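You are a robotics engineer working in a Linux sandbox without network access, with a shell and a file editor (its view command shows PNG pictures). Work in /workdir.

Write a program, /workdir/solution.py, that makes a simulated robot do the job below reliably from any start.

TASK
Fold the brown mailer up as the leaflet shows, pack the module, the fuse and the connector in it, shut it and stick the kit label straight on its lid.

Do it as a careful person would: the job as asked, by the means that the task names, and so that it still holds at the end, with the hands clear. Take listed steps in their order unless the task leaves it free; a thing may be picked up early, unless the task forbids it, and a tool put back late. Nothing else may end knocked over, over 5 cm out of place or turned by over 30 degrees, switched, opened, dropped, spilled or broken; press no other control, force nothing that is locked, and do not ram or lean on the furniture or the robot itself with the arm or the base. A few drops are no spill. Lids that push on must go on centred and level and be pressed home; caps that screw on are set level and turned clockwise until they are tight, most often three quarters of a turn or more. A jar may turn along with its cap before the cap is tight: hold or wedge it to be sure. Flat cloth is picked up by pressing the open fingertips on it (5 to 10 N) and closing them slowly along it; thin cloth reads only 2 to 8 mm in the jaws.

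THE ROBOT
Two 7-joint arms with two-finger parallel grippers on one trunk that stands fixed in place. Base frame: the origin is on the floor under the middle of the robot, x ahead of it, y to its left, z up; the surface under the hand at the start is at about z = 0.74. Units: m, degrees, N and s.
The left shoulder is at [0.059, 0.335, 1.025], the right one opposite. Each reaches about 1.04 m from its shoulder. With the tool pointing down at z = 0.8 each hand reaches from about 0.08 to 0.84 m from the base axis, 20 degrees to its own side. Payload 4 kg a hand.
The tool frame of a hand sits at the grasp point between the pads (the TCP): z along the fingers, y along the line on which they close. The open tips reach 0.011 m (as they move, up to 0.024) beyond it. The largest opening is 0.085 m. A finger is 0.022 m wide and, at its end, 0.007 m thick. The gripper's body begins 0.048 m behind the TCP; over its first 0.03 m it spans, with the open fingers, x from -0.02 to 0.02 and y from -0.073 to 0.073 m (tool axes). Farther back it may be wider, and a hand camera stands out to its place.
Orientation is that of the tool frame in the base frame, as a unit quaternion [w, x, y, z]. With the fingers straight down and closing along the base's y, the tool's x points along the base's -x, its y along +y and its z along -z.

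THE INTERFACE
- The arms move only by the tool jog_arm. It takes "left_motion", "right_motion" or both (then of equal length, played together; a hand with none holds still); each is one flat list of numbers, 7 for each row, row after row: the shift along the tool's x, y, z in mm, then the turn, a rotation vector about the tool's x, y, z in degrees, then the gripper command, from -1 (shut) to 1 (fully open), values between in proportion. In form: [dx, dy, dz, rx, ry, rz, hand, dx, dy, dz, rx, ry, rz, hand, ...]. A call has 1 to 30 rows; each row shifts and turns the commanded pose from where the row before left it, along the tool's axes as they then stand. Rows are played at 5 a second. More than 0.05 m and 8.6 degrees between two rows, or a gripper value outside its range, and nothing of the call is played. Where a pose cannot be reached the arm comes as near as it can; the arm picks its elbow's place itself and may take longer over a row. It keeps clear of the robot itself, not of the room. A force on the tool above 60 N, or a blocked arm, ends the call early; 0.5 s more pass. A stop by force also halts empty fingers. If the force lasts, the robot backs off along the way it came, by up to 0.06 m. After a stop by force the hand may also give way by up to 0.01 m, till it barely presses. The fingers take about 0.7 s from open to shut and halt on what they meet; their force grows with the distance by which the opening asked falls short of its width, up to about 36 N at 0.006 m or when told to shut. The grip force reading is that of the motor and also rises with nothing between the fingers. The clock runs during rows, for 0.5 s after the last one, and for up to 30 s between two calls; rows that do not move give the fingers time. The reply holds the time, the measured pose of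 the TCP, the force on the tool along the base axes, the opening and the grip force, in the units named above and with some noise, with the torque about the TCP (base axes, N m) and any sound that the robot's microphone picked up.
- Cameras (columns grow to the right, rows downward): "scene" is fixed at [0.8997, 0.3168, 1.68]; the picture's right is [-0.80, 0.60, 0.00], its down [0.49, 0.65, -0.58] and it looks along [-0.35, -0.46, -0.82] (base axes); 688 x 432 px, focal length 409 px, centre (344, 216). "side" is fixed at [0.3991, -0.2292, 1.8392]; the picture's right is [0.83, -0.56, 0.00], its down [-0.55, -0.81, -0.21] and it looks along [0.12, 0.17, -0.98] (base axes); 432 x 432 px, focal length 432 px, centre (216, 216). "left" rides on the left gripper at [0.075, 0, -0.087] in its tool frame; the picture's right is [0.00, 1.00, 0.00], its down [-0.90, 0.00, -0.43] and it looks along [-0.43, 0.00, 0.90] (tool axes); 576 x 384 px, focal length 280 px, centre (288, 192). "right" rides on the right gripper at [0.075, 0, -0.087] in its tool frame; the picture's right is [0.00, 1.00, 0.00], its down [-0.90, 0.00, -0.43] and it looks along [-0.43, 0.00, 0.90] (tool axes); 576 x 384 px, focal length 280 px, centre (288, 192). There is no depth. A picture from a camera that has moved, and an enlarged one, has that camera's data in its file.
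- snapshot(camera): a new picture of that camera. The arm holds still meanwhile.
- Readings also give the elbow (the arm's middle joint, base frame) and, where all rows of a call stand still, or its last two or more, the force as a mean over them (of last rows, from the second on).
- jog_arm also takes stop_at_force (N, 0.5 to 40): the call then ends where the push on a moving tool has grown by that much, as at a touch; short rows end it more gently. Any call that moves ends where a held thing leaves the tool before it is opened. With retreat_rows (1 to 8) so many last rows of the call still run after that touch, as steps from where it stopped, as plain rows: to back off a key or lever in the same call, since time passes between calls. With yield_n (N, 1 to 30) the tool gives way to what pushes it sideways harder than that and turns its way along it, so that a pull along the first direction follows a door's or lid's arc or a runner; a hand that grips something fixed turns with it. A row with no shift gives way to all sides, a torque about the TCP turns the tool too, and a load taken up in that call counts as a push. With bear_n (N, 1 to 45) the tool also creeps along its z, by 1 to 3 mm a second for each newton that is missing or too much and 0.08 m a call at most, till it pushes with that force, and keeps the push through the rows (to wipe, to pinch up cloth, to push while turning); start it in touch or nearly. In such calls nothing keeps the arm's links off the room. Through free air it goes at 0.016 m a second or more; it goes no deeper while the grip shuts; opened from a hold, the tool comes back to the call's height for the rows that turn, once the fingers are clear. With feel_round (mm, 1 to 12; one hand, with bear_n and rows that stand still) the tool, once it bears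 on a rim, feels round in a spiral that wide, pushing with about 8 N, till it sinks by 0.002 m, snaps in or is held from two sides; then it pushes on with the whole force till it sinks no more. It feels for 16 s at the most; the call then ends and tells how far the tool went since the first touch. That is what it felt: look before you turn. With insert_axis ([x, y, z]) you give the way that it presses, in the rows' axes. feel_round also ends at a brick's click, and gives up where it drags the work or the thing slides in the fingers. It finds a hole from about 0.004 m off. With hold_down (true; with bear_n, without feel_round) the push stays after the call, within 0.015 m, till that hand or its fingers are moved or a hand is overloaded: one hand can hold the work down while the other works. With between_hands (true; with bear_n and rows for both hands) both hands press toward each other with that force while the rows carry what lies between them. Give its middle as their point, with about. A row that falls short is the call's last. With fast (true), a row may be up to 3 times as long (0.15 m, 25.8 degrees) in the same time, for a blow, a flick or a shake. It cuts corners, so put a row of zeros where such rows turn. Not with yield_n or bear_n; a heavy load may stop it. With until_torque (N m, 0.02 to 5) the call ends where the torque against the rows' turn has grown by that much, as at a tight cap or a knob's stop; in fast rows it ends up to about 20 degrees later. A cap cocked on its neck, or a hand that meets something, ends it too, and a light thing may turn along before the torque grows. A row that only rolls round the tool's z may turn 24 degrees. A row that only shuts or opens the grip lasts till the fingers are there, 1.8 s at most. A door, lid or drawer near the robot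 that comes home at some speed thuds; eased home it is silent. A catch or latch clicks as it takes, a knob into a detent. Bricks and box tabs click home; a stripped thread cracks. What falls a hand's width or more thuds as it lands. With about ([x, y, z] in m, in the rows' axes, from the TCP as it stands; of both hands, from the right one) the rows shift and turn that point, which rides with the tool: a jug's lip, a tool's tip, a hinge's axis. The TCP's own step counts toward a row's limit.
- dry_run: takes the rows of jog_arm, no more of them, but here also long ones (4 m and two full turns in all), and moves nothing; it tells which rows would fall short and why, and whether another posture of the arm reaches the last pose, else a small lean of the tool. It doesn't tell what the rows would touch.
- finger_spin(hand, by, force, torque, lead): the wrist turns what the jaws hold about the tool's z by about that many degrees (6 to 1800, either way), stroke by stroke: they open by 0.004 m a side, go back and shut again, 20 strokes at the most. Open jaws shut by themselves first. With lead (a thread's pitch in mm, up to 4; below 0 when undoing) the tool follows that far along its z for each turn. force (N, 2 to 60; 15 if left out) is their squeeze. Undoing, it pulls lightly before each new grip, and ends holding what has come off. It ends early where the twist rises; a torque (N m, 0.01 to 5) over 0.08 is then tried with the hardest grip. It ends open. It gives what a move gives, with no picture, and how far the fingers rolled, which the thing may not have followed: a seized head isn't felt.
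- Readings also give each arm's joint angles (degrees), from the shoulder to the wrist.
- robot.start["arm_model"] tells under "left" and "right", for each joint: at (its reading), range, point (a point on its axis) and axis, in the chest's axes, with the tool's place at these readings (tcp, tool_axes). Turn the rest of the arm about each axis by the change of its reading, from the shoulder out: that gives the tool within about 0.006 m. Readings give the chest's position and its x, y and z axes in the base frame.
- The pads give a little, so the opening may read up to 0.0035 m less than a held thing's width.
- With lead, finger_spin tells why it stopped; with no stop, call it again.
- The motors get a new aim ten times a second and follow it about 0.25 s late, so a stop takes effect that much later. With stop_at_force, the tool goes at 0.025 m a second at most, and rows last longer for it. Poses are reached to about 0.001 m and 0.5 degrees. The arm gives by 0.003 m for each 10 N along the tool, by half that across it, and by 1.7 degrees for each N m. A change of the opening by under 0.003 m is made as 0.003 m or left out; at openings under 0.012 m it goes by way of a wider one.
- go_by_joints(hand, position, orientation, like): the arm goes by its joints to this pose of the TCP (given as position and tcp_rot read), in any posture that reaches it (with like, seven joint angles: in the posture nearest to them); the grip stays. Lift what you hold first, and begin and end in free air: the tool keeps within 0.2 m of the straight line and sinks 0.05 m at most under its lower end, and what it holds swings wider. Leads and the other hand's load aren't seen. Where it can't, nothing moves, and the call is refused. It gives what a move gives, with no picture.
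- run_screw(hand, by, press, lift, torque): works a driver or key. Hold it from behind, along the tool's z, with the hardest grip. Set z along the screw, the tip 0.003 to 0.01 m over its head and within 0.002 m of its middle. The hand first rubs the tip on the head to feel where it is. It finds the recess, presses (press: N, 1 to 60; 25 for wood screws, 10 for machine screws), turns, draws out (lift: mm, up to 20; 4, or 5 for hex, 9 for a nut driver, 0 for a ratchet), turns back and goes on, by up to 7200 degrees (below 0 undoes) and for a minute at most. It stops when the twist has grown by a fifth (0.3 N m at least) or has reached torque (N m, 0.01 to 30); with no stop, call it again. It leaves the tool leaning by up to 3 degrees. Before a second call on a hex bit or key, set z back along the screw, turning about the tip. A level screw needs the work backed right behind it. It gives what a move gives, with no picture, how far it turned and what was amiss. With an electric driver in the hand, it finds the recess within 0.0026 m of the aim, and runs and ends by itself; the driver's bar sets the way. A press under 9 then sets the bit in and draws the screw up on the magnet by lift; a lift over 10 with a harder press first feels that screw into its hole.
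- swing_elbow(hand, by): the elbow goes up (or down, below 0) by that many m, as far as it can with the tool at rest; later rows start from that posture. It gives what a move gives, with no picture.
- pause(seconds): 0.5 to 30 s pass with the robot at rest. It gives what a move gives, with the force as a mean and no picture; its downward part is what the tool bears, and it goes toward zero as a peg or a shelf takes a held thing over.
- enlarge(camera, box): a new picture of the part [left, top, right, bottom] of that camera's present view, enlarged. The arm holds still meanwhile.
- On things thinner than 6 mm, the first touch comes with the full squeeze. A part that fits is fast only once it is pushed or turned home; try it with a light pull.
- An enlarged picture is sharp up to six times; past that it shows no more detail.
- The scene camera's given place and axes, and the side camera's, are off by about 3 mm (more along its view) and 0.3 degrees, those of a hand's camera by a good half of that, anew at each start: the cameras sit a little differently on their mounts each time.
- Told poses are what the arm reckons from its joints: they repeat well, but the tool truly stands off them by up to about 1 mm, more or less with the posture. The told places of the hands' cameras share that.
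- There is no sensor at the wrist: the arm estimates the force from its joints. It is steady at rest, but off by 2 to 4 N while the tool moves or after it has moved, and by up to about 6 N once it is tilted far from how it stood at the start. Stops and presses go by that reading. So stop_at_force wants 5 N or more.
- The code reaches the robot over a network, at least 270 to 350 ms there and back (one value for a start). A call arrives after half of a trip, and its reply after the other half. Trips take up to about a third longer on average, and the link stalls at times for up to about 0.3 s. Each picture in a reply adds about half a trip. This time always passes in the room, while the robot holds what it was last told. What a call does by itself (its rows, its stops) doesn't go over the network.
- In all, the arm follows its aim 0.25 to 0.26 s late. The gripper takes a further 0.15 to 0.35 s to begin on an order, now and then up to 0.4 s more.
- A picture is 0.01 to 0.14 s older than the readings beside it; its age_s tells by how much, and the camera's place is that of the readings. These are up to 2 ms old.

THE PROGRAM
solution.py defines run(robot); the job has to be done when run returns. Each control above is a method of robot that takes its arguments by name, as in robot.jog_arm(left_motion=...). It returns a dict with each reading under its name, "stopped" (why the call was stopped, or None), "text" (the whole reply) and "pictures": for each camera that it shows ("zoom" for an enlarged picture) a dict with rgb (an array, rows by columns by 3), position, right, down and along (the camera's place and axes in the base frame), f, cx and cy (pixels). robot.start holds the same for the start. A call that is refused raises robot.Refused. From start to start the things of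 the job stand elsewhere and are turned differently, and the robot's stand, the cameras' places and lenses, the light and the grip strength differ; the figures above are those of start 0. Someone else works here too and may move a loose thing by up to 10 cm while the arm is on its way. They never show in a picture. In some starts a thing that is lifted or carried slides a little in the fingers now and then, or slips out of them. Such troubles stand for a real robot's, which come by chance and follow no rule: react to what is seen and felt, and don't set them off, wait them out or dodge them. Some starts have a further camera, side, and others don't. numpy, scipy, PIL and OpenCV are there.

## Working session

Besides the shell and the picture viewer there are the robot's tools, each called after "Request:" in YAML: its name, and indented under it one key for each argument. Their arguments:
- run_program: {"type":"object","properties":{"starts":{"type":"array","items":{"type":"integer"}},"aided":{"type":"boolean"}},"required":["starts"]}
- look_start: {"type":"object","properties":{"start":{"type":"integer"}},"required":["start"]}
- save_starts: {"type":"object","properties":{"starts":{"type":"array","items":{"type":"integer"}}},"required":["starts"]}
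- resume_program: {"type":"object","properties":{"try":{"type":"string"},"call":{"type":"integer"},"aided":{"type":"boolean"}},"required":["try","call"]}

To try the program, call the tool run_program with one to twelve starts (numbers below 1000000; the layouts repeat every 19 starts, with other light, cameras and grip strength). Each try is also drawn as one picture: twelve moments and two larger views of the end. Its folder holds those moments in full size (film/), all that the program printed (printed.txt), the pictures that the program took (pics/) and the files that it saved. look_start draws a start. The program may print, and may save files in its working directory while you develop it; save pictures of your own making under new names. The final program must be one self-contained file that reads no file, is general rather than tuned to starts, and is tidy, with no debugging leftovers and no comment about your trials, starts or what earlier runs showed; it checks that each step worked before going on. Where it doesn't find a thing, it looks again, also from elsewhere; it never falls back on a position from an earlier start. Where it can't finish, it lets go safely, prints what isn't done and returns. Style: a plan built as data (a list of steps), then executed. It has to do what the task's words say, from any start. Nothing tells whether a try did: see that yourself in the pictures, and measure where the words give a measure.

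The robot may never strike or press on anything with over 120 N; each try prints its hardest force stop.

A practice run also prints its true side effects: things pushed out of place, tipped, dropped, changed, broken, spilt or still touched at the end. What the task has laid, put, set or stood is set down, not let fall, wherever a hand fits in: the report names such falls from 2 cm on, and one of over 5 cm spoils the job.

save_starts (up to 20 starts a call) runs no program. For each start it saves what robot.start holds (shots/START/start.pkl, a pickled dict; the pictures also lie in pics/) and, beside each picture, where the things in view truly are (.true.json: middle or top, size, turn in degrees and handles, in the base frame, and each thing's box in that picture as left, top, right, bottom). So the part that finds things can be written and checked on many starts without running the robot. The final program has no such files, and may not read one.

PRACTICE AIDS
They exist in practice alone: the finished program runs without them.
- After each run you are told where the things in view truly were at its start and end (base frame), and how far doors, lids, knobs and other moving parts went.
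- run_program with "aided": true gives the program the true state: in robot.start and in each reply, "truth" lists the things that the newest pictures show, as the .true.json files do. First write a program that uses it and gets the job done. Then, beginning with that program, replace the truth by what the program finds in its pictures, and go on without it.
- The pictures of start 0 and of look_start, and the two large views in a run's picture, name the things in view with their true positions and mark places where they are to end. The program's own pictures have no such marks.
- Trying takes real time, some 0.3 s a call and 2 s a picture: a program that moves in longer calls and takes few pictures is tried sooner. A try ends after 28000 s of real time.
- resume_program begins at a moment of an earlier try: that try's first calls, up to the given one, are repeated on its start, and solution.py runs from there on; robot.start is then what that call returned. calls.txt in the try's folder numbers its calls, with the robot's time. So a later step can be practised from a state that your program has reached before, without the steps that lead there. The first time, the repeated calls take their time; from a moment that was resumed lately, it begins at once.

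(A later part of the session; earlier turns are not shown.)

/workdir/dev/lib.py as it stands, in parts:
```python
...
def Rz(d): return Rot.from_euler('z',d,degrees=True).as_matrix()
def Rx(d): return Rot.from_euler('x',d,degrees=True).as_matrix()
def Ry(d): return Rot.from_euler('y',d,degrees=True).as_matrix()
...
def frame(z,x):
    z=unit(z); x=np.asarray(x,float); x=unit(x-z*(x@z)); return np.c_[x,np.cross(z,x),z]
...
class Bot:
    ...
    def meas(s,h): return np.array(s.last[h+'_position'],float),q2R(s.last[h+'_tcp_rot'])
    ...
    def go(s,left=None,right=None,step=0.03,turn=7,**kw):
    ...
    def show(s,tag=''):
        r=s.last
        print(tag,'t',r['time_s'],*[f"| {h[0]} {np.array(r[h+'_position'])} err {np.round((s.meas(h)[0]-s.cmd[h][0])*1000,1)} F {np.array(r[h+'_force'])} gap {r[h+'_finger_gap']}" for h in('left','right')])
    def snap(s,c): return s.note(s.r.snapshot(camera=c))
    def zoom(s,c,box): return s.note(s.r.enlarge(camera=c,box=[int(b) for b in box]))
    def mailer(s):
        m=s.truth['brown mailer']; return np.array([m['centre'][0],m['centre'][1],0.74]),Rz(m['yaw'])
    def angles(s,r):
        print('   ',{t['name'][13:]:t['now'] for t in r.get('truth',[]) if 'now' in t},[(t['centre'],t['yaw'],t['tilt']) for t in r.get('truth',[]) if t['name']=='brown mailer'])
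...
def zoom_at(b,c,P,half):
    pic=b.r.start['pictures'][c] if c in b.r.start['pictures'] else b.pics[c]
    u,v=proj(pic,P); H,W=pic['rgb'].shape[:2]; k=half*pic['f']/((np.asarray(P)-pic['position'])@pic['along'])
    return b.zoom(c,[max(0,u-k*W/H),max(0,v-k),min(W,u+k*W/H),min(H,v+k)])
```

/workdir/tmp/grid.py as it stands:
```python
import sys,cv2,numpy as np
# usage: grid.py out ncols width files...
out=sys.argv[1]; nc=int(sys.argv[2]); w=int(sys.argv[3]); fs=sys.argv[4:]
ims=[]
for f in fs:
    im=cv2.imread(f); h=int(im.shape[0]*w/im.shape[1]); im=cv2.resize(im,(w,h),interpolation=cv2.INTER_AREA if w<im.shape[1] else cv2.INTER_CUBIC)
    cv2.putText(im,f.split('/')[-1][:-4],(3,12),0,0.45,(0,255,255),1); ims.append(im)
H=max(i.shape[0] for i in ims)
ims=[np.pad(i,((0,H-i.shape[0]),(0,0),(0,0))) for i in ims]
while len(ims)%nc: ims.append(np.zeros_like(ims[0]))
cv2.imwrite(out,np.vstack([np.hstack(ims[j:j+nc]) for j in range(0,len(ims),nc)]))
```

```bash
cd /workdir; R=runs/003_start4; cut -c1-330 $R/printed.txt | grep -v -E '^(left|right)_(tcp|moment|joint|elbow|finger)'; ls $R/pics/*.png; python3 tmp/grid.py tmp/g.png 2 688 $(ls $R/pics/*.png | sed -n 5,10p);  python3 tmp/grid.py tmp/g2.png 3 576 $(ls $R/pics/*.png | sed -n '11,$p')
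```

```text
1.5511817932128906
time_s: 2.2
left_position: [0.5513, 0.5133, 0.9777]
left_force: [-0.4, 0.0, 1.6]
right_position: [0.4925, 0.0512, 1.026]
right_force: [-2.3, -0.9, 1.7]
right hand out of reach, approached as far as the arm can: row 6 (row 6: joint 6 at its end (1 is at the shoulder); short by 0.018 m and 3.0 degrees)
right joints allow a turn about the tool's z of: [330.0, -30.0]
chest position: [-0.0, -0.0, 1.0248]
chest axes: [[1.0, 0.0, 0.0], [0.0, 1.0, 0.0], [0.0, 0.0, 1.0]]
dict_keys(['stopped', 'text', 'time_s', 'left_position', 'left_tcp_rot', 'left_force', 'left_moment', 'left_finger_gap', 'left_finger_force', 'left_joint angles', 'left_elbow', 'right_position', 'right_tcp_rot', 'right_force', 'right_moment', 'right_finger_gap', 'right_finger_force', 'right_joint angles', 'right_elbow', 'right h
 t 2.2 | l [0.5513 0.5133 0.9777] err [0.1 0.1 0. ] F [-0.4  0.   1.6] gap 0.085 | r [0.4925 0.0512 1.026 ] err [-59.7 -39.7  -3.2] F [-2.3 -0.9  1.7] gap 0.085
0.6867108345031738
taken
dict_keys(['stopped', 'text', 'taken', 'truth', 'pictures'])
    {'back wall': -0.0, 'right back ear': 0.0, 'right outer wall': -0.0, 'front wall': 0.0, 'lid': -0.0, 'left back ear': 0.0, 'right wall top': 0.0, 'left outer wall': -0.0, 'right lid wing': 0.0, 'right front ear': -0.0} [([0.448, 0.055, 0.741], -71.0, 0)]
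STOPPED stopped in row 19 (right hand): the arm was blocked; the commanded pose is now the measured one
 t 12.5 | l [0.4502 0.2194 0.9207] err [ 0.2 -0.6  0.7] F [-0.1 -0.9 -0.6] gap 0.0 | r [ 0.4064 -0.017   0.9425] err [0. 0. 0.] F [-2.9 -1.3 -3. ] gap 0.085
-0.5 t 19.5 | l [0.45   0.2204 0.9201] err [0.  0.4 0.1] F [-0.1  1.5  2.2] gap 0.0207 | r [ 0.4065 -0.0166  0.9424] err [ 0.1  0.4 -0.1] F [-2.1 -2.  -2.4] gap 0.085
0 t 22.6 | l [0.45   0.2205 0.9201] err [0.  0.5 0.1] F [-0.1  1.6  2.1] gap 0.0429 | r [ 0.4064 -0.0166  0.9424] err [ 0.   0.4 -0.1] F [-2.2 -2.  -2.3] gap 0.085
0.5 t 25.4 | l [0.4499 0.2204 0.9201] err [-0.1  0.4  0.1] F [-0.2  1.6  2.2] gap 0.064 | r [ 0.4065 -0.0166  0.9424] err [ 0.1  0.4 -0.1] F [-2.2 -2.  -2.4] gap 0.085
1 t 28.6 | l [0.45   0.2205 0.9201] err [0.  0.5 0.1] F [-0.1  1.6  2.3] gap 0.0846 | r [ 0.4065 -0.0166  0.9424] err [ 0.1  0.4 -0.1] F [-2.2 -2.  -2.4] gap 0.085
{'stopped': None, 'text': 'left hand would fall short: row 1 (row 1: joint 6, 7 at its end (1 is at the shoulder); short by 0.88 m and 0.0 degrees; no clear posture reaches the last pose from here)', 'left hand would fall short': 'row 1 (row 1: joint 6, 7 at its end (1 is at the shoulder); short by 0.88 m and 0.0 degrees; no cle
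runs/003_start4/pics/000_left.png
runs/003_start4/pics/000_right.png
runs/003_start4/pics/000_scene.png
runs/003_start4/pics/000_side.png
runs/003_start4/pics/002_right.png
runs/003_start4/pics/003_zoom.png
runs/003_start4/pics/004_zoom.png
runs/003_start4/pics/005_zoom.png
runs/003_start4/pics/006_zoom.png
runs/003_start4/pics/007_zoom.png
runs/003_start4/pics/011_right.png
runs/003_start4/pics/012_zoom.png
runs/003_start4/pics/015_right.png
runs/003_start4/pics/016_zoom.png
runs/003_start4/pics/019_zoom.png
runs/003_start4/pics/021_zoom.png
runs/003_start4/pics/024_zoom.png
runs/003_start4/pics/026_zoom.png
runs/003_start4/pics/027_right.png
```

View /workdir/tmp/g.png

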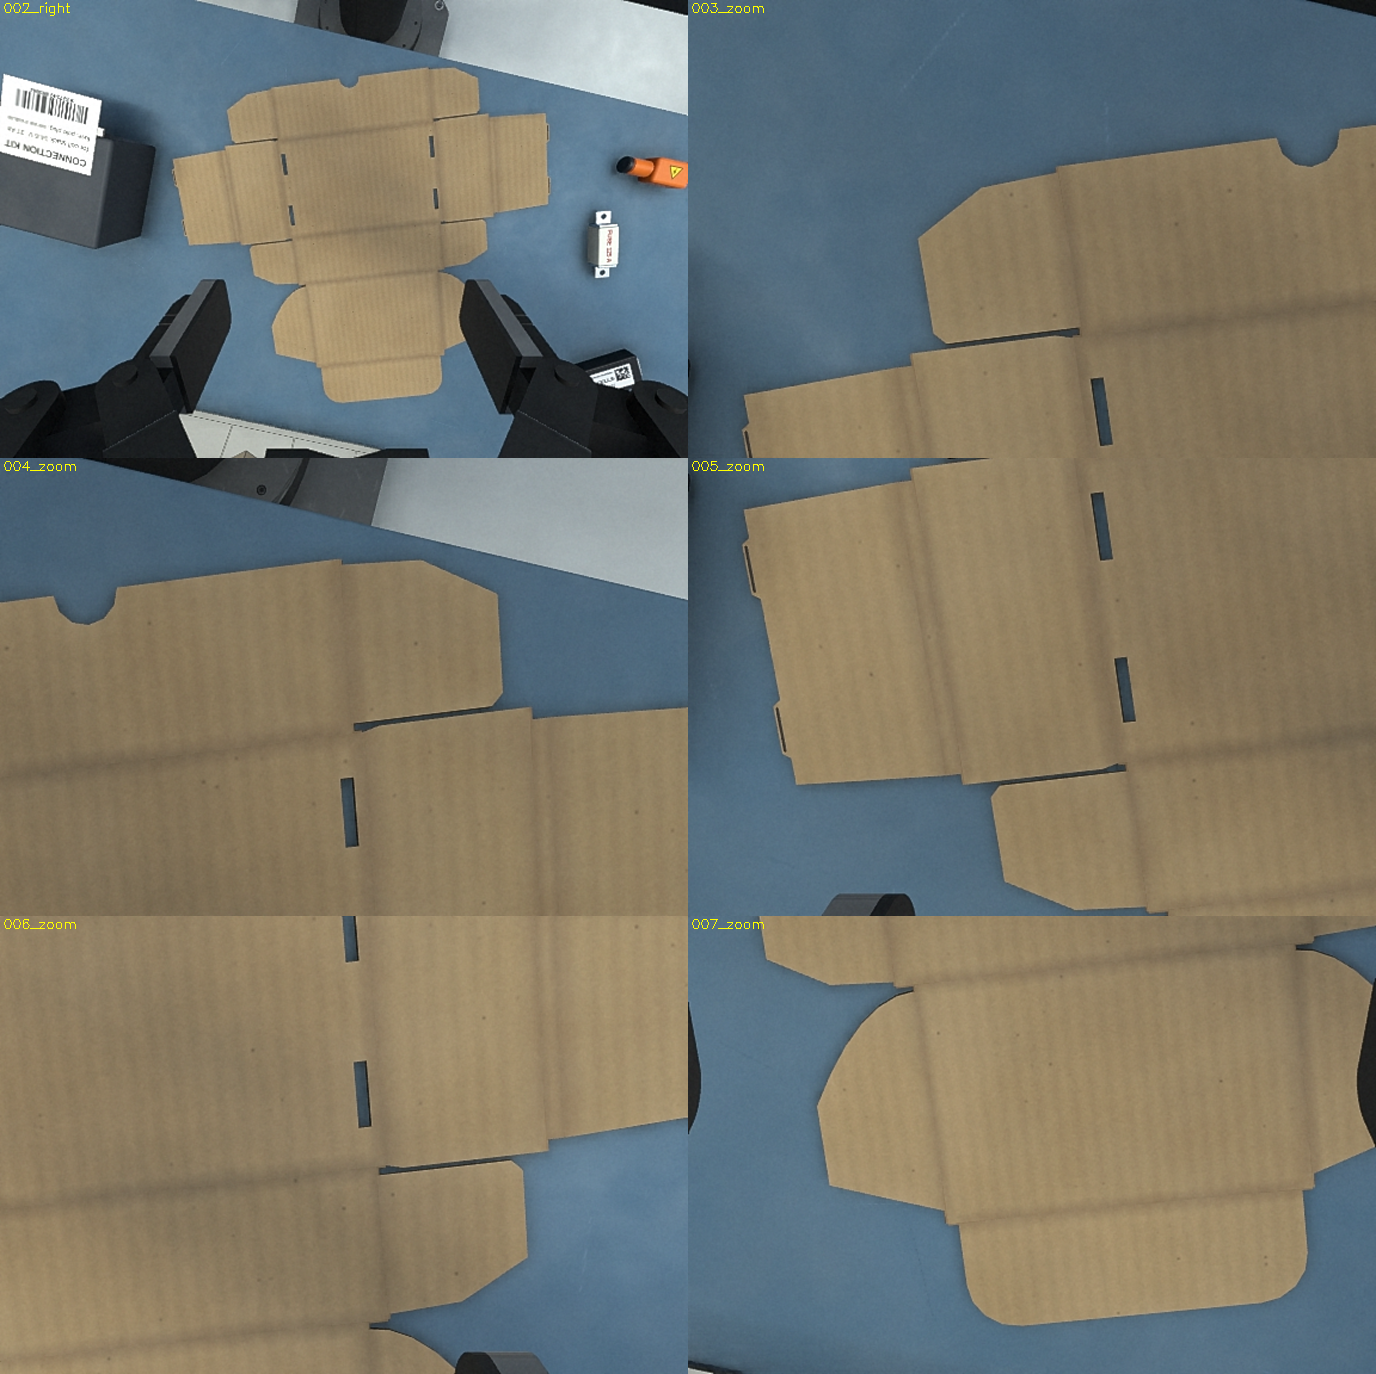

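View /workdir/tmp/g2.png

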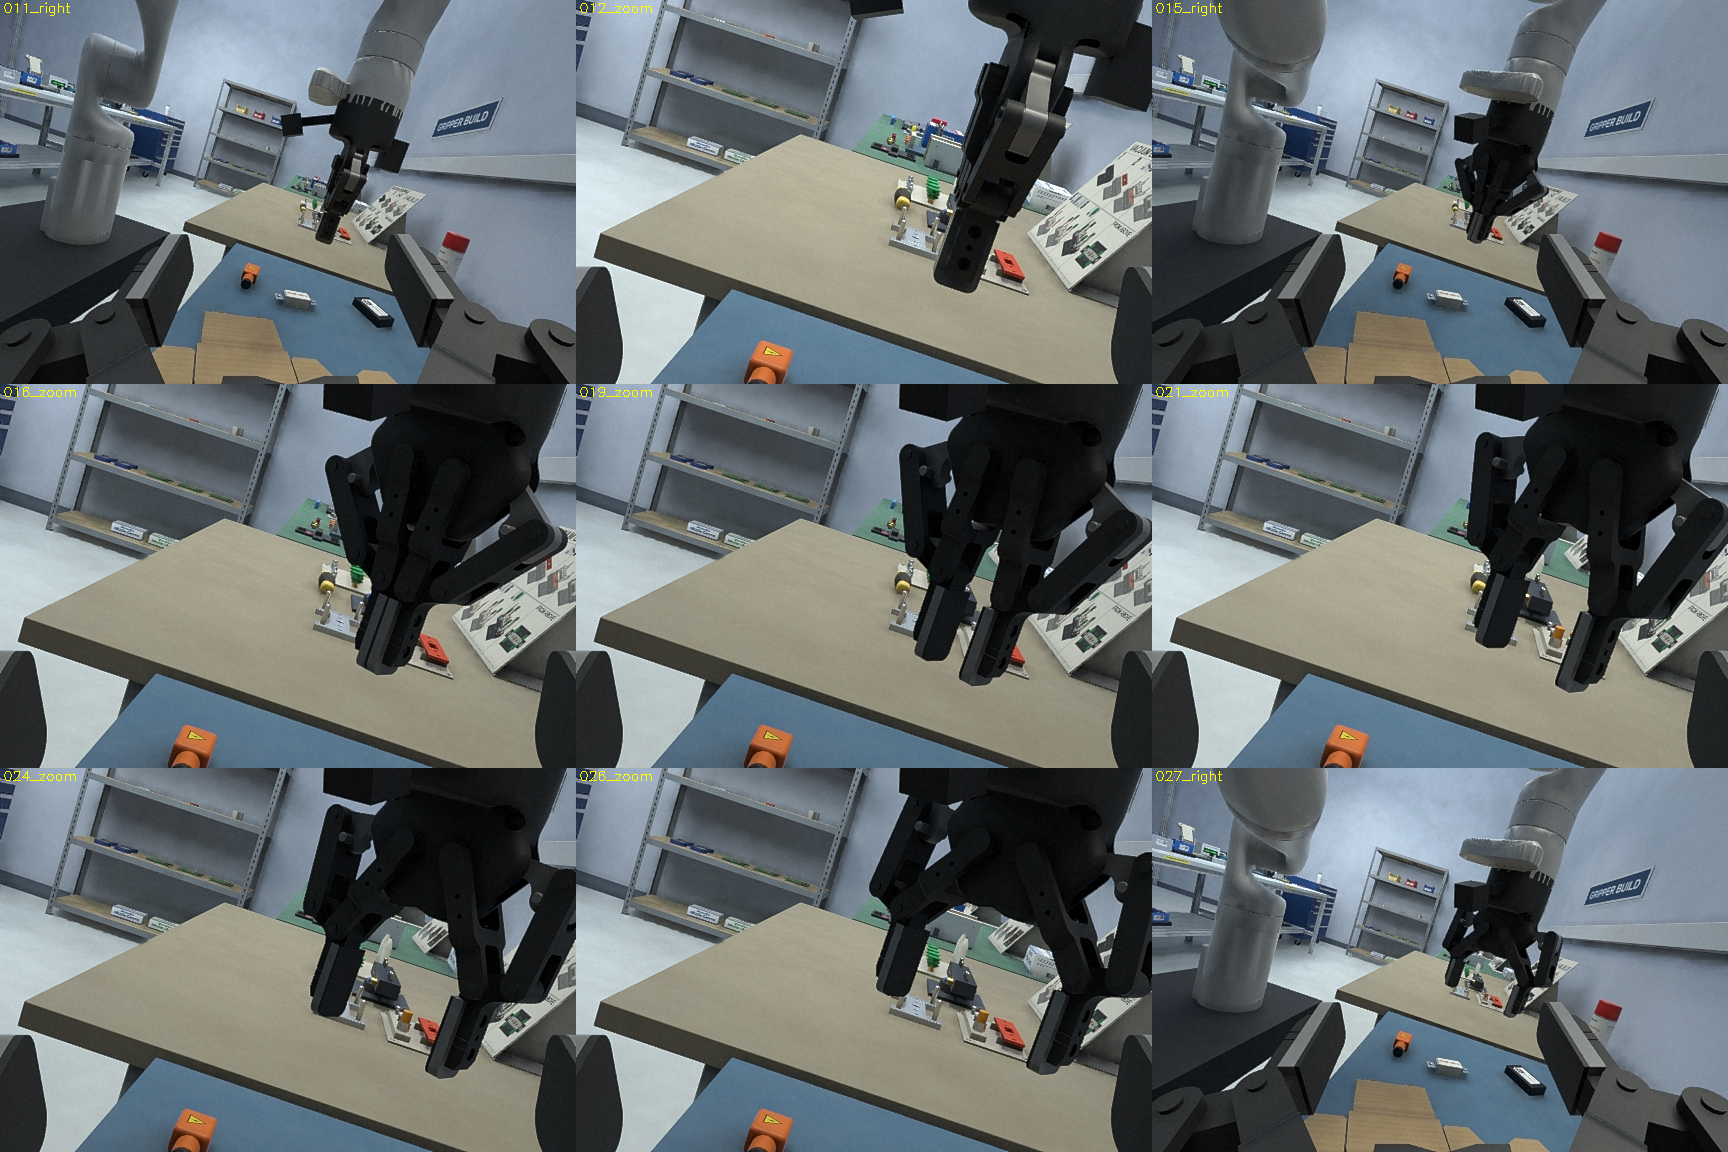

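```bash
cd /workdir; cat >> dev/lib.py <<'EOF'
def tip_pose(P,R,off=(0,0,0.024)): return (np.asarray(P)-R@np.asarray(off),R)
EOF
cat > solution.py <<'EOF'
import sys; sys.path.insert(0,'/workdir/dev')
from lib import *
def run(robot):
    b=Bot(robot); O,M=b.mailer()
    W=lambda x,y,z:O+M@np.array([x,y,z])/1000
    def look(tag,P=None,c='scene'):
        b.show(tag); b.angles(zoom_at(b,c,W(0,-30,30) if P is None else P,0.13))
    RL=M@Ry(-35)@M.T@frame([0,0,-1],M@[0,-1,0])
    RR=frame([0,0,-1],M@[-1,0,0])
    print(RL[:,2]@M)
    b.go(left=[tip_pose(W(-50,0,120),RL)+(-1,),tip_pose(W(-50,0,20),RL)],right=[tip_pose(W(200,-100,200),frame([0,0,-1],M@[0,-1,0]))+(-1,)])
    r=b.go(left=[tip_pose(W(-50,0,-5),RL)],stop_at_force=6,step=0.003); b.show('touch'); print(r['text'].split('\n')[-5:])
    r=b.go(left=[(None,None,None,5)],bear_n=25,hold_down=True); b.show('hold'); print(r['text'].split('\n')[-5:])
    RR=frame([0,0,-1],M@[1,0,0])
    # turn clockwise seen from above
    b.go(right=[tip_pose(W(200,-100,200),frame([0,0,-1],M@[-1,0,0])),tip_pose(W(200,-100,200),frame([0,0,-1],M@[0,1,0])),tip_pose(W(200,-100,200),RR),tip_pose(W(60,-130,60),RR),tip_pose(W(60,-130,8),RR)])
    look('above')
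    r=b.go(right=[tip_pose(W(60,-130,-5),RR)],stop_at_force=6,step=0.002); b.show('table')
    p=b.meas('right')[0]; print('tcp z at touch',p[2])
    r=b.go(right=[(p+[0,0,0.001],RR,None,3)]); b.show('up')
    p=b.cmd['right'][0]
    r=b.go(right=[(p+M@[0,0.015,0],RR)],stop_at_force=5,step=0.001); look('edge')
    p=b.meas('right')[0]; print('local',M.T@(p-O))
    L=0.0575
    for a0,a1 in ((0,10),(10,20),(20,35),(35,50)):
        b.go(right=[(p+M@[0,L*(1-np.cos(np.radians(a)))+0.0003,L*np.sin(np.radians(a))],RR) for a in np.linspace(a0,a1,6)[1:]]); look(f'arc {a1}')
EOF
```

```text
(no output)
```

Request:
run_program:
  starts: [4]
  aided: true

```text
start 4: the program ran to its end; ended at 38 s after 18 calls; force stops 0; side effects: bx box is still touched; picture: runs/004_start4/film.png
truly, at the start (base frame, m): brown mailer middle [0.448, 0.055, 0.741], turned -71.0 degrees; module middle [0.611, 0.402, 0.749], turned 122.0 degrees; brown mailer inside top [0.452, 0.056, 0.743], turned -71.0 degrees; fuse middle [0.457, 0.342, 0.75], turned 18.0 degrees; connector middle [0.365, 0.367, 0.751], turned -89.0 degrees; kit label middle [0.461, -0.242, 0.815], turned -92.0 degrees; brown mailer front wall middle [0.368, 0.027, 0.741], turned to 0.0 degrees (shut 90.0, open 0.0); brown mailer right front ear middle [0.406, -0.079, 0.741], turned to -0.0 degrees (shut 90.0, open 0.0); brown mailer right outer wall middle [0.488, -0.058, 0.741], turned to -0.0 degrees (shut 90.0, open 0.0); brown mailer right wall top middle [0.499, -0.089, 0.741], turned to 0.0 degrees (shut 90.0, open 0.0); brown mailer right inner wall middle [0.509, -0.119, 0.741], turned to 0.0 degrees (shut 90.0, open 0.0); brown mailer left front ear middle [0.331, 0.133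, 0.741], turned to -0.0 degrees (shut 90.0, open 0.0); brown mailer right back ear middle [0.565, -0.023, 0.741], turned to 0.0 degrees (shut 90.0, open 0.0); brown mailer back wall middle [0.529, 0.084, 0.741], turned to -0.0 degrees (shut 90.0, open 0.0); brown mailer left outer wall middle [0.408, 0.168, 0.741], turned to -0.0 degrees (shut 90.0, open 0.0); label feeder middle [0.509, -0.244, 0.777], turned -92.0 degrees
truly, at the end (base frame, m): brown mailer middle [0.452, 0.049, 0.741], turned -70.0 degrees; module middle [0.611, 0.402, 0.749], turned 122.0 degrees; brown mailer inside top [0.456, 0.05, 0.743], turned -70.0 degrees; fuse middle [0.457, 0.342, 0.75], turned 18.0 degrees; connector middle [0.365, 0.367, 0.751], turned -89.0 degrees; kit label middle [0.461, -0.242, 0.815], turned -92.0 degrees; brown mailer left outer wall middle [0.412, 0.162, 0.741], turned to 0.0 degrees (shut 90.0, open 0.0); brown mailer front wall middle [0.372, 0.02, 0.742], turned to 1.1 degrees (shut 90.0, open 0.0); brown mailer right front ear middle [0.411, -0.085, 0.742], turned to -0.0 degrees (shut 90.0, open 0.0); brown mailer left wall top middle [0.401, 0.192, 0.742], turned to -0.0 degrees (shut 90.0, open 0.0); brown mailer left front ear middle [0.335, 0.126, 0.742], turned to 0.0 degrees (shut 90.0, open 0.0); brown mailer left back ear middle [0.494, 0.183, 0.742], turned to 0.0 degrees (shut 90.0, open 0.0); brown mailer back wall middle [0.533, 0.078, 0.742], turned to 0.0 degrees (shut 90.0, open 0.0); brown mailer left inner wall middle [0.39, 0.222, 0.742], turned to -0.0 degrees (shut 90.0, open 0.0); brown mailer right outer wall middle [0.492, -0.064, 0.742], turned to 0.2 degrees (shut 90.0, open 0.0); brown mailer right wall top middle [0.503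, -0.095, 0.742], turned to -0.0 degrees (shut 90.0, open 0.0)
truly, parts that move: brown mailer front wall turns from 90 (shut) to 0 (open) degrees: 0 at the start, 0 to 1.1 on the way, 1.1 at the end; brown mailer right front ear turns from 90 (shut) to 0 (open) degrees: -0 at the start, -0 to -0 on the way, -0 at the end; brown mailer right outer wall turns from 90 (shut) to 0 (open) degrees: -0 at the start, -0 to 0.2 on the way, 0.2 at the end; brown mailer right wall top turns from 90 (shut) to 0 (open) degrees: 0 at the start, 0 to 0 on the way, -0 at the end; brown mailer right inner wall turns from 90 (shut) to 0 (open) degrees: 0 at the start, 0 to 0 on the way, 0 at the end; brown mailer left front ear turns from 90 (shut) to 0 (open) degrees: -0 at the start, -0 to -0 on the way, 0 at the end; brown mailer right back ear turns from 90 (shut) to 0 (open) degrees: 0 at the start, 0 to 0 on the way, 0 at the end; brown mailer back wall turns from 90 (shut) to 0 (open) degrees: -0 at the start, -0 to -0 on the way, 0 at the end
  0.2] F [-4.2  7.1 24.5] gap 0.0 | r [ 0.3437 -0.0447  0.7639] err [0. 0. 0.] F [-2.8 -1.8  2.5] gap 0.0
tcp z at touch 0.7639
up t 24.2 | l [0.4317 0.109  0.7631] err [ 0.6 -0.9  0.2] F [-4.1  6.9 24.3] gap 0.0 | r [ 0.3435 -0.0444  0.7649] err [-0.2  0.3  0. ] F [-2.3 -1.4  1.9] gap 0.0
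edge t 28.2 | l [0.4318 0.1088 0.7631] err [ 0.7 -1.1  0.2] F [-3.9  6.6 24.2] gap 0.0 | r [ 0.3566 -0.0403  0.7645] err [-1.3 -0.5 -0.4] F [-4.8 -1.9  0.9] gap 0.0
    {'left outer wall': 0.0, 'front wall': 0.0, 'right front ear': 0.0, 'left wall top': -0.0, 'left front ear': 0.0, 'left back ear': 0.0, 'back wall': 0.0, 'left inner wall': -0.0, 'right outer wall': 0.2, 'right wall top': -0.0} [([0.452, 0.049, 0.741], -70.0, 0)]
local [ 0.0604 -0.1174  0.0245]
arc 10 t 30.5 | l [0.4319 0.1087 0.7631] err [ 0.8 -1.2  0.2] F [-3.8  6.5 24.1] gap 0.0 | r [ 0.3573 -0.0404  0.7742] err [-0.4 -0.5 -0.3] F [-0.8 -1.  -2.6] gap 0.0
    {'left outer wall': 0.0, 'front wall': 1.1, 'right front ear': -0.0, 'left wall top': -0.0, 'left front ear': 0.0, 'left back ear': 0.0, 'back wall': 0.0, 'left inner wall': -0.0, 'right outer wall': 0.2, 'right wall top': -0.0} [([0.452, 0.049, 0.741], -70.0, 0)]
arc 20 t 32.8 | l [0.4318 0.1089 0.7628] err [ 0.7 -1.  -0.1] F [-3.7  6.3 24. ] gap 0.0 | r [ 0.36   -0.0396  0.7837] err [-0.2 -0.5 -0.5] F [-2.3  0.  -0.6] gap 0.0
    {'left outer wall': 0.0, 'front wall': 1.1, 'right front ear': -0.0, 'left wall top': -0.0, 'left front ear': 0.0, 'left back ear': 0.0, 'back wall': 0.0, 'left inner wall': -0.0, 'right outer wall': 0.2, 'right wall top': -0.0} [([0.452, 0.049, 0.741], -70.0, 0)]
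arc 35 t 35.1 | l [0.4319 0.1088 0.7628] err [ 0.8 -1.1 -0.1] F [-3.6  6.2 24.2] gap 0.0 | r [ 0.3667 -0.0373  0.7973] err [-0.  -0.5 -0.2] F [-0.2 -0.5 -1. ] gap 0.0
    {'left outer wall': 0.0, 'front wall': 1.1, 'right front ear': -0.0, 'left wall top': -0.0, 'left front ear': 0.0, 'left back ear': 0.0, 'back wall': 0.0, 'left inner wall': -0.0, 'right outer wall': 0.2, 'right wall top': -0.0} [([0.452, 0.049, 0.741], -70.0, 0)]
arc 50 t 37.3 | l [0.4319 0.1087 0.7628] err [ 0.8 -1.2 -0.1] F [-3.8  6.2 24.3] gap 0.0 | r [ 0.376  -0.0342  0.8086] err [-0.3 -0.7  0.1] F [-0.8 -0.3  0.2] gap 0.0
    {'left outer wall': 0.0, 'front wall': 1.1, 'right front ear': -0.0, 'left wall top': -0.0, 'left front ear': 0.0, 'left back ear': 0.0, 'back wall': 0.0, 'left inner wall': -0.0, 'right outer wall': 0.2, 'right wall top': -0.0} [([0.452, 0.049, 0.741], -70.0, 0)]
```

```bash
cd /workdir; R=runs/004_start4; cut -c1-400 $R/printed.txt | head -14; python3 tmp/grid.py tmp/g.png 2 688 $(ls $R/pics/*zoom.png | head -4)
```

```text
[ 0.5736  0.     -0.8192]
STOPPED stopped in row 9 (left hand): the force on the tool changed by as much as was asked; the commanded pose now lies on the row's line, as far along as the tool got
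touch t 7.0 | l [0.4279 0.1151 0.7642] err [0. 0. 0.] F [-1.4  0.6  2.7] gap 0.0 | r [ 0.4186 -0.1667  0.9642] err [ 0.  -0.   0.2] F [-0.9  0.2  0.9] gap 0.0
['right_elbow: [0.176, -0.2919, 1.4281]', "left joints allow a turn about the tool's z of: [290.0, -140.0]", 'chest position: [-0.0001, -0.0, 1.0248]', 'chest axes: [[1.0, 0.0, 0.0001], [0.0, 1.0, 0.0], [-0.0001, 0.0, 1.0]]', "stopped in row 9 (left hand): the force on the tool changed by as much as was asked; the commanded pose now lies on the row's line, as far along as the tool got"]
hold t 8.8 | l [0.4311 0.1099 0.7629] err [0. 0. 0.] F [-5.4  7.3 22.4] gap 0.0 | r [ 0.4182 -0.1667  0.9643] err [-0.4 -0.   0.3] F [-1.   0.4  1.1] gap 0.0
['right_joint angles: [20.9, 16.9, -4.6, 102.5, 1.8, 60.8, 172.8]', 'right_elbow: [0.176, -0.2919, 1.4281]', "left joints allow a turn about the tool's z of: [290.0, -140.0]", 'chest position: [-0.0004, 0.0001, 1.0248]', 'chest axes: [[1.0, 0.0, 0.0004], [0.0, 1.0, -0.0001], [-0.0004, 0.0001, 1.0]]']
above t 20.0 | l [0.4316 0.1092 0.7631] err [ 0.5 -0.7  0.2] F [-4.1  7.1 24.1] gap 0.0 | r [ 0.3437 -0.0451  0.7708] err [-0.9 -1.  -1.2] F [-3.7 -0.8  3.2] gap 0.0
    {'left outer wall': 0.0, 'front wall': 0.1, 'right front ear': -0.0, 'left wall top': -0.0, 'left front ear': 0.0, 'left back ear': 0.0, 'back wall': 0.0, 'left inner wall': -0.0, 'right outer wall': 0.2, 'right wall top': -0.0} [([0.452, 0.05, 0.741], -70.0, 0)]
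STOPPED stopped in row 7 (right hand): the force on the tool changed by as much as was asked; the commanded pose now lies on the row's line, as far along as the tool got
table t 22.8 | l [0.4317 0.109  0.7631] err [ 0.6 -0.9  0.2] F [-4.2  7.1 24.5] gap 0.0 | r [ 0.3437 -0.0447  0.7639] err [0. 0. 0.] F [-2.8 -1.8  2.5] gap 0.0
tcp z at touch 0.7639
up t 24.2 | l [0.4317 0.109  0.7631] err [ 0.6 -0.9  0.2] F [-4.1  6.9 24.3] gap 0.0 | r [ 0.3435 -0.0444  0.7649] err [-0.2  0.3  0. ] F [-2.3 -1.4  1.9] gap 0.0
edge t 28.2 | l [0.4318 0.1088 0.7631] err [ 0.7 -1.1  0.2] F [-3.9  6.6 24.2] gap 0.0 | r [ 0.3566 -0.0403  0.7645] err [-1.3 -0.5 -0.4] F [-4.8 -1.9  0.9] gap 0.0
    {'left outer wall': 0.0, 'front wall': 0.0, 'right front ear': 0.0, 'left wall top': -0.0, 'left front ear': 0.0, 'left back ear': 0.0, 'back wall': 0.0, 'left inner wall': -0.0, 'right outer wall': 0.2, 'right wall top': -0.0} [([0.452, 0.049, 0.741], -70.0, 0)]
```

View /workdir/tmp/g.png

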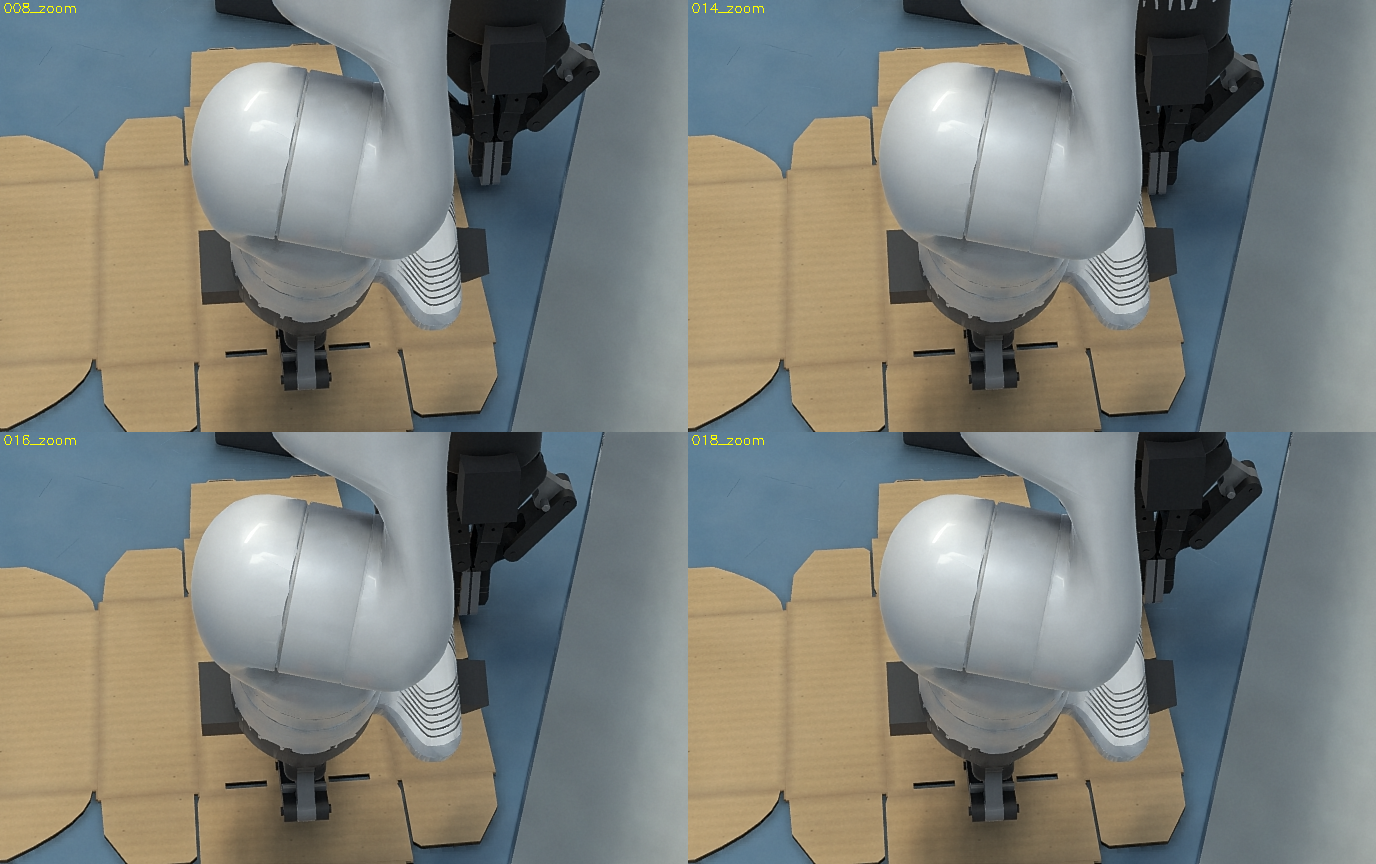

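```bash
cd /workdir; cat runs/004_start4/calls.txt; cat > solution.py <<'EOF'
import sys; sys.path.insert(0,'/workdir/dev')
from lib import *
def run(robot):
    b=Bot(robot); O,M=np.array([0.452,0.049,0.74]),Rz(-70)
    W=lambda x,y,z:O+M@np.array([x,y,z])/1000
    def look(tag,P=None,c='side'):
        b.show(tag); b.angles(b.snap(c))
    RR=b.meas('right')[1]
    p=b.cmd['right'][0]
    r=b.go(right=[(p+M@[0,0.022,0],RR)],stop_at_force=6,step=0.001); look('edge')
    p=b.cmd['right'][0]; print('local',M.T@(p-O))
    L=0.0575
    for a0,a1 in ((0,3),(3,10),(10,20),(20,35),(35,50)):
        b.go(right=[(p+M@[0,L*(1-np.cos(np.radians(a)))+0.001,L*np.sin(np.radians(a))],RR) for a in np.linspace(a0,a1,6)[1:]]); look(f'arc {a1}')
EOF
```

```text
1 4.5 s jog_arm
2 7.0 s jog_arm
3 8.8 s jog_arm
4 15.6 s jog_arm
5 20.0 s jog_arm
6 20.4 s enlarge
7 22.8 s jog_arm
8 24.2 s jog_arm
9 28.2 s jog_arm
10 28.5 s enlarge
11 30.5 s jog_arm
12 30.9 s enlarge
13 32.8 s jog_arm
14 33.1 s enlarge
15 35.1 s jog_arm
16 35.4 s enlarge
17 37.3 s jog_arm
18 37.6 s enlarge
```

Request:
resume_program:
  try: "runs/004_start4"
  call: 10
  aided: true

```text
start 4: the program ran to its end; ended at 46 s after 12 calls; force stops 0; side effects: bx box is still touched; picture: runs/005_start4/film.png
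truly, at the start (base frame, m): brown mailer middle [0.448, 0.055, 0.741], turned -71.0 degrees; module middle [0.611, 0.402, 0.749], turned 122.0 degrees; brown mailer inside top [0.452, 0.056, 0.743], turned -71.0 degrees; fuse middle [0.457, 0.342, 0.75], turned 18.0 degrees; connector middle [0.365, 0.367, 0.751], turned -89.0 degrees; kit label middle [0.461, -0.242, 0.815], turned -92.0 degrees; brown mailer front wall middle [0.368, 0.027, 0.741], turned to 0.0 degrees (shut 90.0, open 0.0); brown mailer right front ear middle [0.406, -0.079, 0.741], turned to -0.0 degrees (shut 90.0, open 0.0); brown mailer right outer wall middle [0.488, -0.058, 0.741], turned to -0.0 degrees (shut 90.0, open 0.0); brown mailer right wall top middle [0.499, -0.089, 0.741], turned to 0.0 degrees (shut 90.0, open 0.0); brown mailer right inner wall middle [0.509, -0.119, 0.741], turned to 0.0 degrees (shut 90.0, open 0.0); brown mailer left front ear middle [0.331, 0.133, 0.741], turned to -0.0 degrees (shut 90.0, open 0.0); brown mailer right back ear middle [0.565, -0.023, 0.741], turned to 0.0 degrees (shut 90.0, open 0.0); brown mailer back wall middle [0.529, 0.084, 0.741], turned to -0.0 degrees (shut 90.0, open 0.0); brown mailer left outer wall middle [0.408, 0.168, 0.741], turned to -0.0 degrees (shut 90.0, open 0.0); label feeder middle [0.509, -0.244, 0.777], turned -92.0 degrees
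truly, at the end (base frame, m): brown mailer middle [0.452, 0.049, 0.741], turned -70.0 degrees; module middle [0.611, 0.402, 0.749], turned 122.0 degrees; brown mailer inside top [0.456, 0.05, 0.743], turned -70.0 degrees; fuse middle [0.457, 0.342, 0.75], turned 18.0 degrees; connector middle [0.365, 0.367, 0.751], turned -89.0 degrees; kit label middle [0.461, -0.242, 0.815], turned -92.0 degrees; brown mailer left outer wall middle [0.412, 0.162, 0.742], turned to 0.0 degrees (shut 90.0, open 0.0); brown mailer front wall middle [0.372, 0.02, 0.741], turned to 0.0 degrees (shut 90.0, open 0.0); brown mailer right front ear middle [0.411, -0.085, 0.742], turned to 0.0 degrees (shut 90.0, open 0.0); brown mailer left wall top middle [0.401, 0.192, 0.742], turned to -0.0 degrees (shut 90.0, open 0.0); brown mailer left front ear middle [0.335, 0.126, 0.742], turned to 0.0 degrees (shut 90.0, open 0.0); brown mailer left back ear middle [0.494, 0.183, 0.742], turned to 0.0 degrees (shut 90.0, open 0.0); brown mailer back wall middle [0.533, 0.078, 0.742], turned to 0.0 degrees (shut 90.0, open 0.0); brown mailer left inner wall middle [0.39, 0.222, 0.742], turned to -0.0 degrees (shut 90.0, open 0.0); brown mailer right outer wall middle [0.493, -0.064, 0.742], turned to 0.2 degrees (shut 90.0, open 0.0); brown mailer right wall top middle [0.503, -0.095, 0.742], turned to -0.0 degrees (shut 90.0, open 0.0)
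truly, parts that move: brown mailer front wall turns from 90 (shut) to 0 (open) degrees: 0 at the start, 0 to 0.1 on the way, 0 at the end; brown mailer right front ear turns from 90 (shut) to 0 (open) degrees: -0 at the start, -0 to -0 on the way, 0 at the end; brown mailer right outer wall turns from 90 (shut) to 0 (open) degrees: -0 at the start, -0 to 0.2 on the way, 0.2 at the end; brown mailer right wall top turns from 90 (shut) to 0 (open) degrees: 0 at the start, 0 to 0 on the way, -0 at the end; brown mailer right inner wall turns from 90 (shut) to 0 (open) degrees: 0 at the start, 0 to 0 on the way, 0 at the end; brown mailer left front ear turns from 90 (shut) to 0 (open) degrees: -0 at the start, -0 to -0 on the way, 0 at the end; brown mailer right back ear turns from 90 (shut) to 0 (open) degrees: 0 at the start, 0 to 0 on the way, 0 at the end; brown mailer back wall turns from 90 (shut) to 0 (open) degrees: -0 at the start, -0 to -0 on the way, 0 at the end
 [-2.3  0.2  2.4] gap 0.0
    {'front wall': 0.0, 'left outer wall': 0.0, 'right front ear': 0.0, 'left wall top': -0.0, 'left front ear': 0.0, 'left back ear': 0.0, 'back wall': 0.0, 'left inner wall': -0.0, 'right outer wall': 0.2, 'right wall top': -0.0} [([0.452, 0.049, 0.741], -70.0, 0)]
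local [ 0.0518 -0.1004  0.0267]
arc 3 t 35.9 | l [0.4318 0.1085 0.7631] err [ 0.2 -0.3  0. ] F [-3.6  6.2 24. ] gap 0.0 | r [ 0.3753 -0.0337  0.7678] err [-1.1 -0.1 -1.9] F [-1.8 -0.5  0. ] gap 0.0
    {'front wall': 0.0, 'left outer wall': 0.0, 'right front ear': 0.0, 'left wall top': -0.0, 'left front ear': 0.0, 'left back ear': 0.0, 'back wall': 0.0, 'left inner wall': -0.0, 'right outer wall': 0.2, 'right wall top': -0.0} [([0.452, 0.049, 0.741], -70.0, 0)]
arc 10 t 38.1 | l [0.4318 0.1084 0.7631] err [ 0.2 -0.4  0. ] F [-3.5  6.  23.9] gap 0.0 | r [ 0.3766 -0.0336  0.775 ] err [-0.6 -0.2 -1.7] F [-1.5 -0.8 -0.2] gap 0.0
    {'left outer wall': 0.0, 'front wall': 0.0, 'right front ear': 0.0, 'left wall top': -0.0, 'left front ear': 0.0, 'left back ear': 0.0, 'back wall': 0.0, 'left inner wall': -0.0, 'right outer wall': 0.2, 'right wall top': -0.0} [([0.452, 0.049, 0.741], -70.0, 0)]
arc 20 t 40.4 | l [0.4319 0.1084 0.7631] err [ 0.3 -0.4  0. ] F [-3.7  6.  24.1] gap 0.0 | r [ 0.3791 -0.0326  0.7841] err [-0.5 -0.1 -2.3] F [-1.5 -2.  -0.2] gap 0.0
    {'left outer wall': 0.0, 'front wall': 0.0, 'right front ear': 0.0, 'left wall top': -0.0, 'left front ear': 0.0, 'left back ear': 0.0, 'back wall': 0.0, 'left inner wall': -0.0, 'right outer wall': 0.2, 'right wall top': -0.0} [([0.452, 0.049, 0.741], -70.0, 0)]
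arc 35 t 42.7 | l [0.4319 0.1083 0.7631] err [ 0.3 -0.5  0. ] F [-3.9  5.9 23.9] gap 0.0 | r [ 0.3856 -0.031   0.7974] err [-0.5 -0.9 -2.3] F [-2.3 -1.9 -0.7] gap 0.0
    {'left outer wall': 0.0, 'front wall': 0.0, 'right front ear': 0.0, 'left wall top': -0.0, 'left front ear': 0.0, 'left back ear': 0.0, 'back wall': 0.0, 'left inner wall': -0.0, 'right outer wall': 0.2, 'right wall top': -0.0} [([0.452, 0.049, 0.741], -70.0, 0)]
arc 50 t 44.9 | l [0.4318 0.1084 0.7629] err [ 0.2 -0.4 -0.2] F [-3.7  5.7 23.8] gap 0.0 | r [ 0.3954 -0.0275  0.8087] err [-0.2 -0.9 -2. ] F [-3.3 -3.7  0.4] gap 0.0
    {'left outer wall': 0.0, 'front wall': 0.0, 'right front ear': 0.0, 'left wall top': -0.0, 'left front ear': 0.0, 'left back ear': 0.0, 'back wall': 0.0, 'left inner wall': -0.0, 'right outer wall': 0.2, 'right wall top': -0.0} [([0.452, 0.049, 0.741], -70.0, 0)]
```

```bash
cd /workdir; cat > solution.py <<'EOF'
import sys; sys.path.insert(0,'/workdir/dev')
from lib import *
def run(robot):
    b=Bot(robot); O,M=np.array([0.452,0.049,0.74]),Rz(-70)
    W=lambda x,y,z:O+M@np.array([x,y,z])/1000
    def look(tag,P=None,c='side'):
        b.show(tag); r=b.snap(c); print('    front',[t['now'] for t in r['truth'] if t['name'].endswith('front wall')],[(t['centre'],t['yaw'],t['tilt']) for t in r['truth'] if t['name']=='brown mailer'])
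    R0=frame([0,0,-1],M@[1,0,0]); print(R0[:,1]@M)
    b.go(right=[(b.cmd['right'][0]+[0,0,0.05],None)])
    RR=M@Rx(8)@M.T@R0; print(RR[:,2]@M)
    off=(0,0.0425,0.011)
    b.go(right=[tip_pose(W(55,-122,40),RR,off)+(1,5),tip_pose(W(55,-122,6),RR,off)])
    r=b.go(right=[tip_pose(W(55,-122,-5),RR,off)],stop_at_force=6,step=0.001); b.show('table')
    p=b.meas('right')[0]; print('tip',M.T@(p+RR@off-O))
    r=b.go(right=[(p+[0,0,0.0003],RR,None,3)]); b.show('up')
    p=b.cmd['right'][0]
    r=b.go(right=[(p+M@[0,0.016,0],RR)],stop_at_force=6,step=0.001); look('edge'); b.zoom('right',[340,200,520,320])
    p=b.cmd['right'][0]; print('tip',M.T@(p+RR@off-O))
    L=0.0575
    for a0,a1 in ((0,3),(3,10),(10,20),(20,35),(35,50)):
        b.go(right=[(p+M@[0,L*(1-np.cos(np.radians(a)))+0.0005,L*np.sin(np.radians(a))],RR) for a in np.linspace(a0,a1,6)[1:]]); look(f'arc {a1}')
        b.snap('right')
EOF
```

```text
(no output)
```

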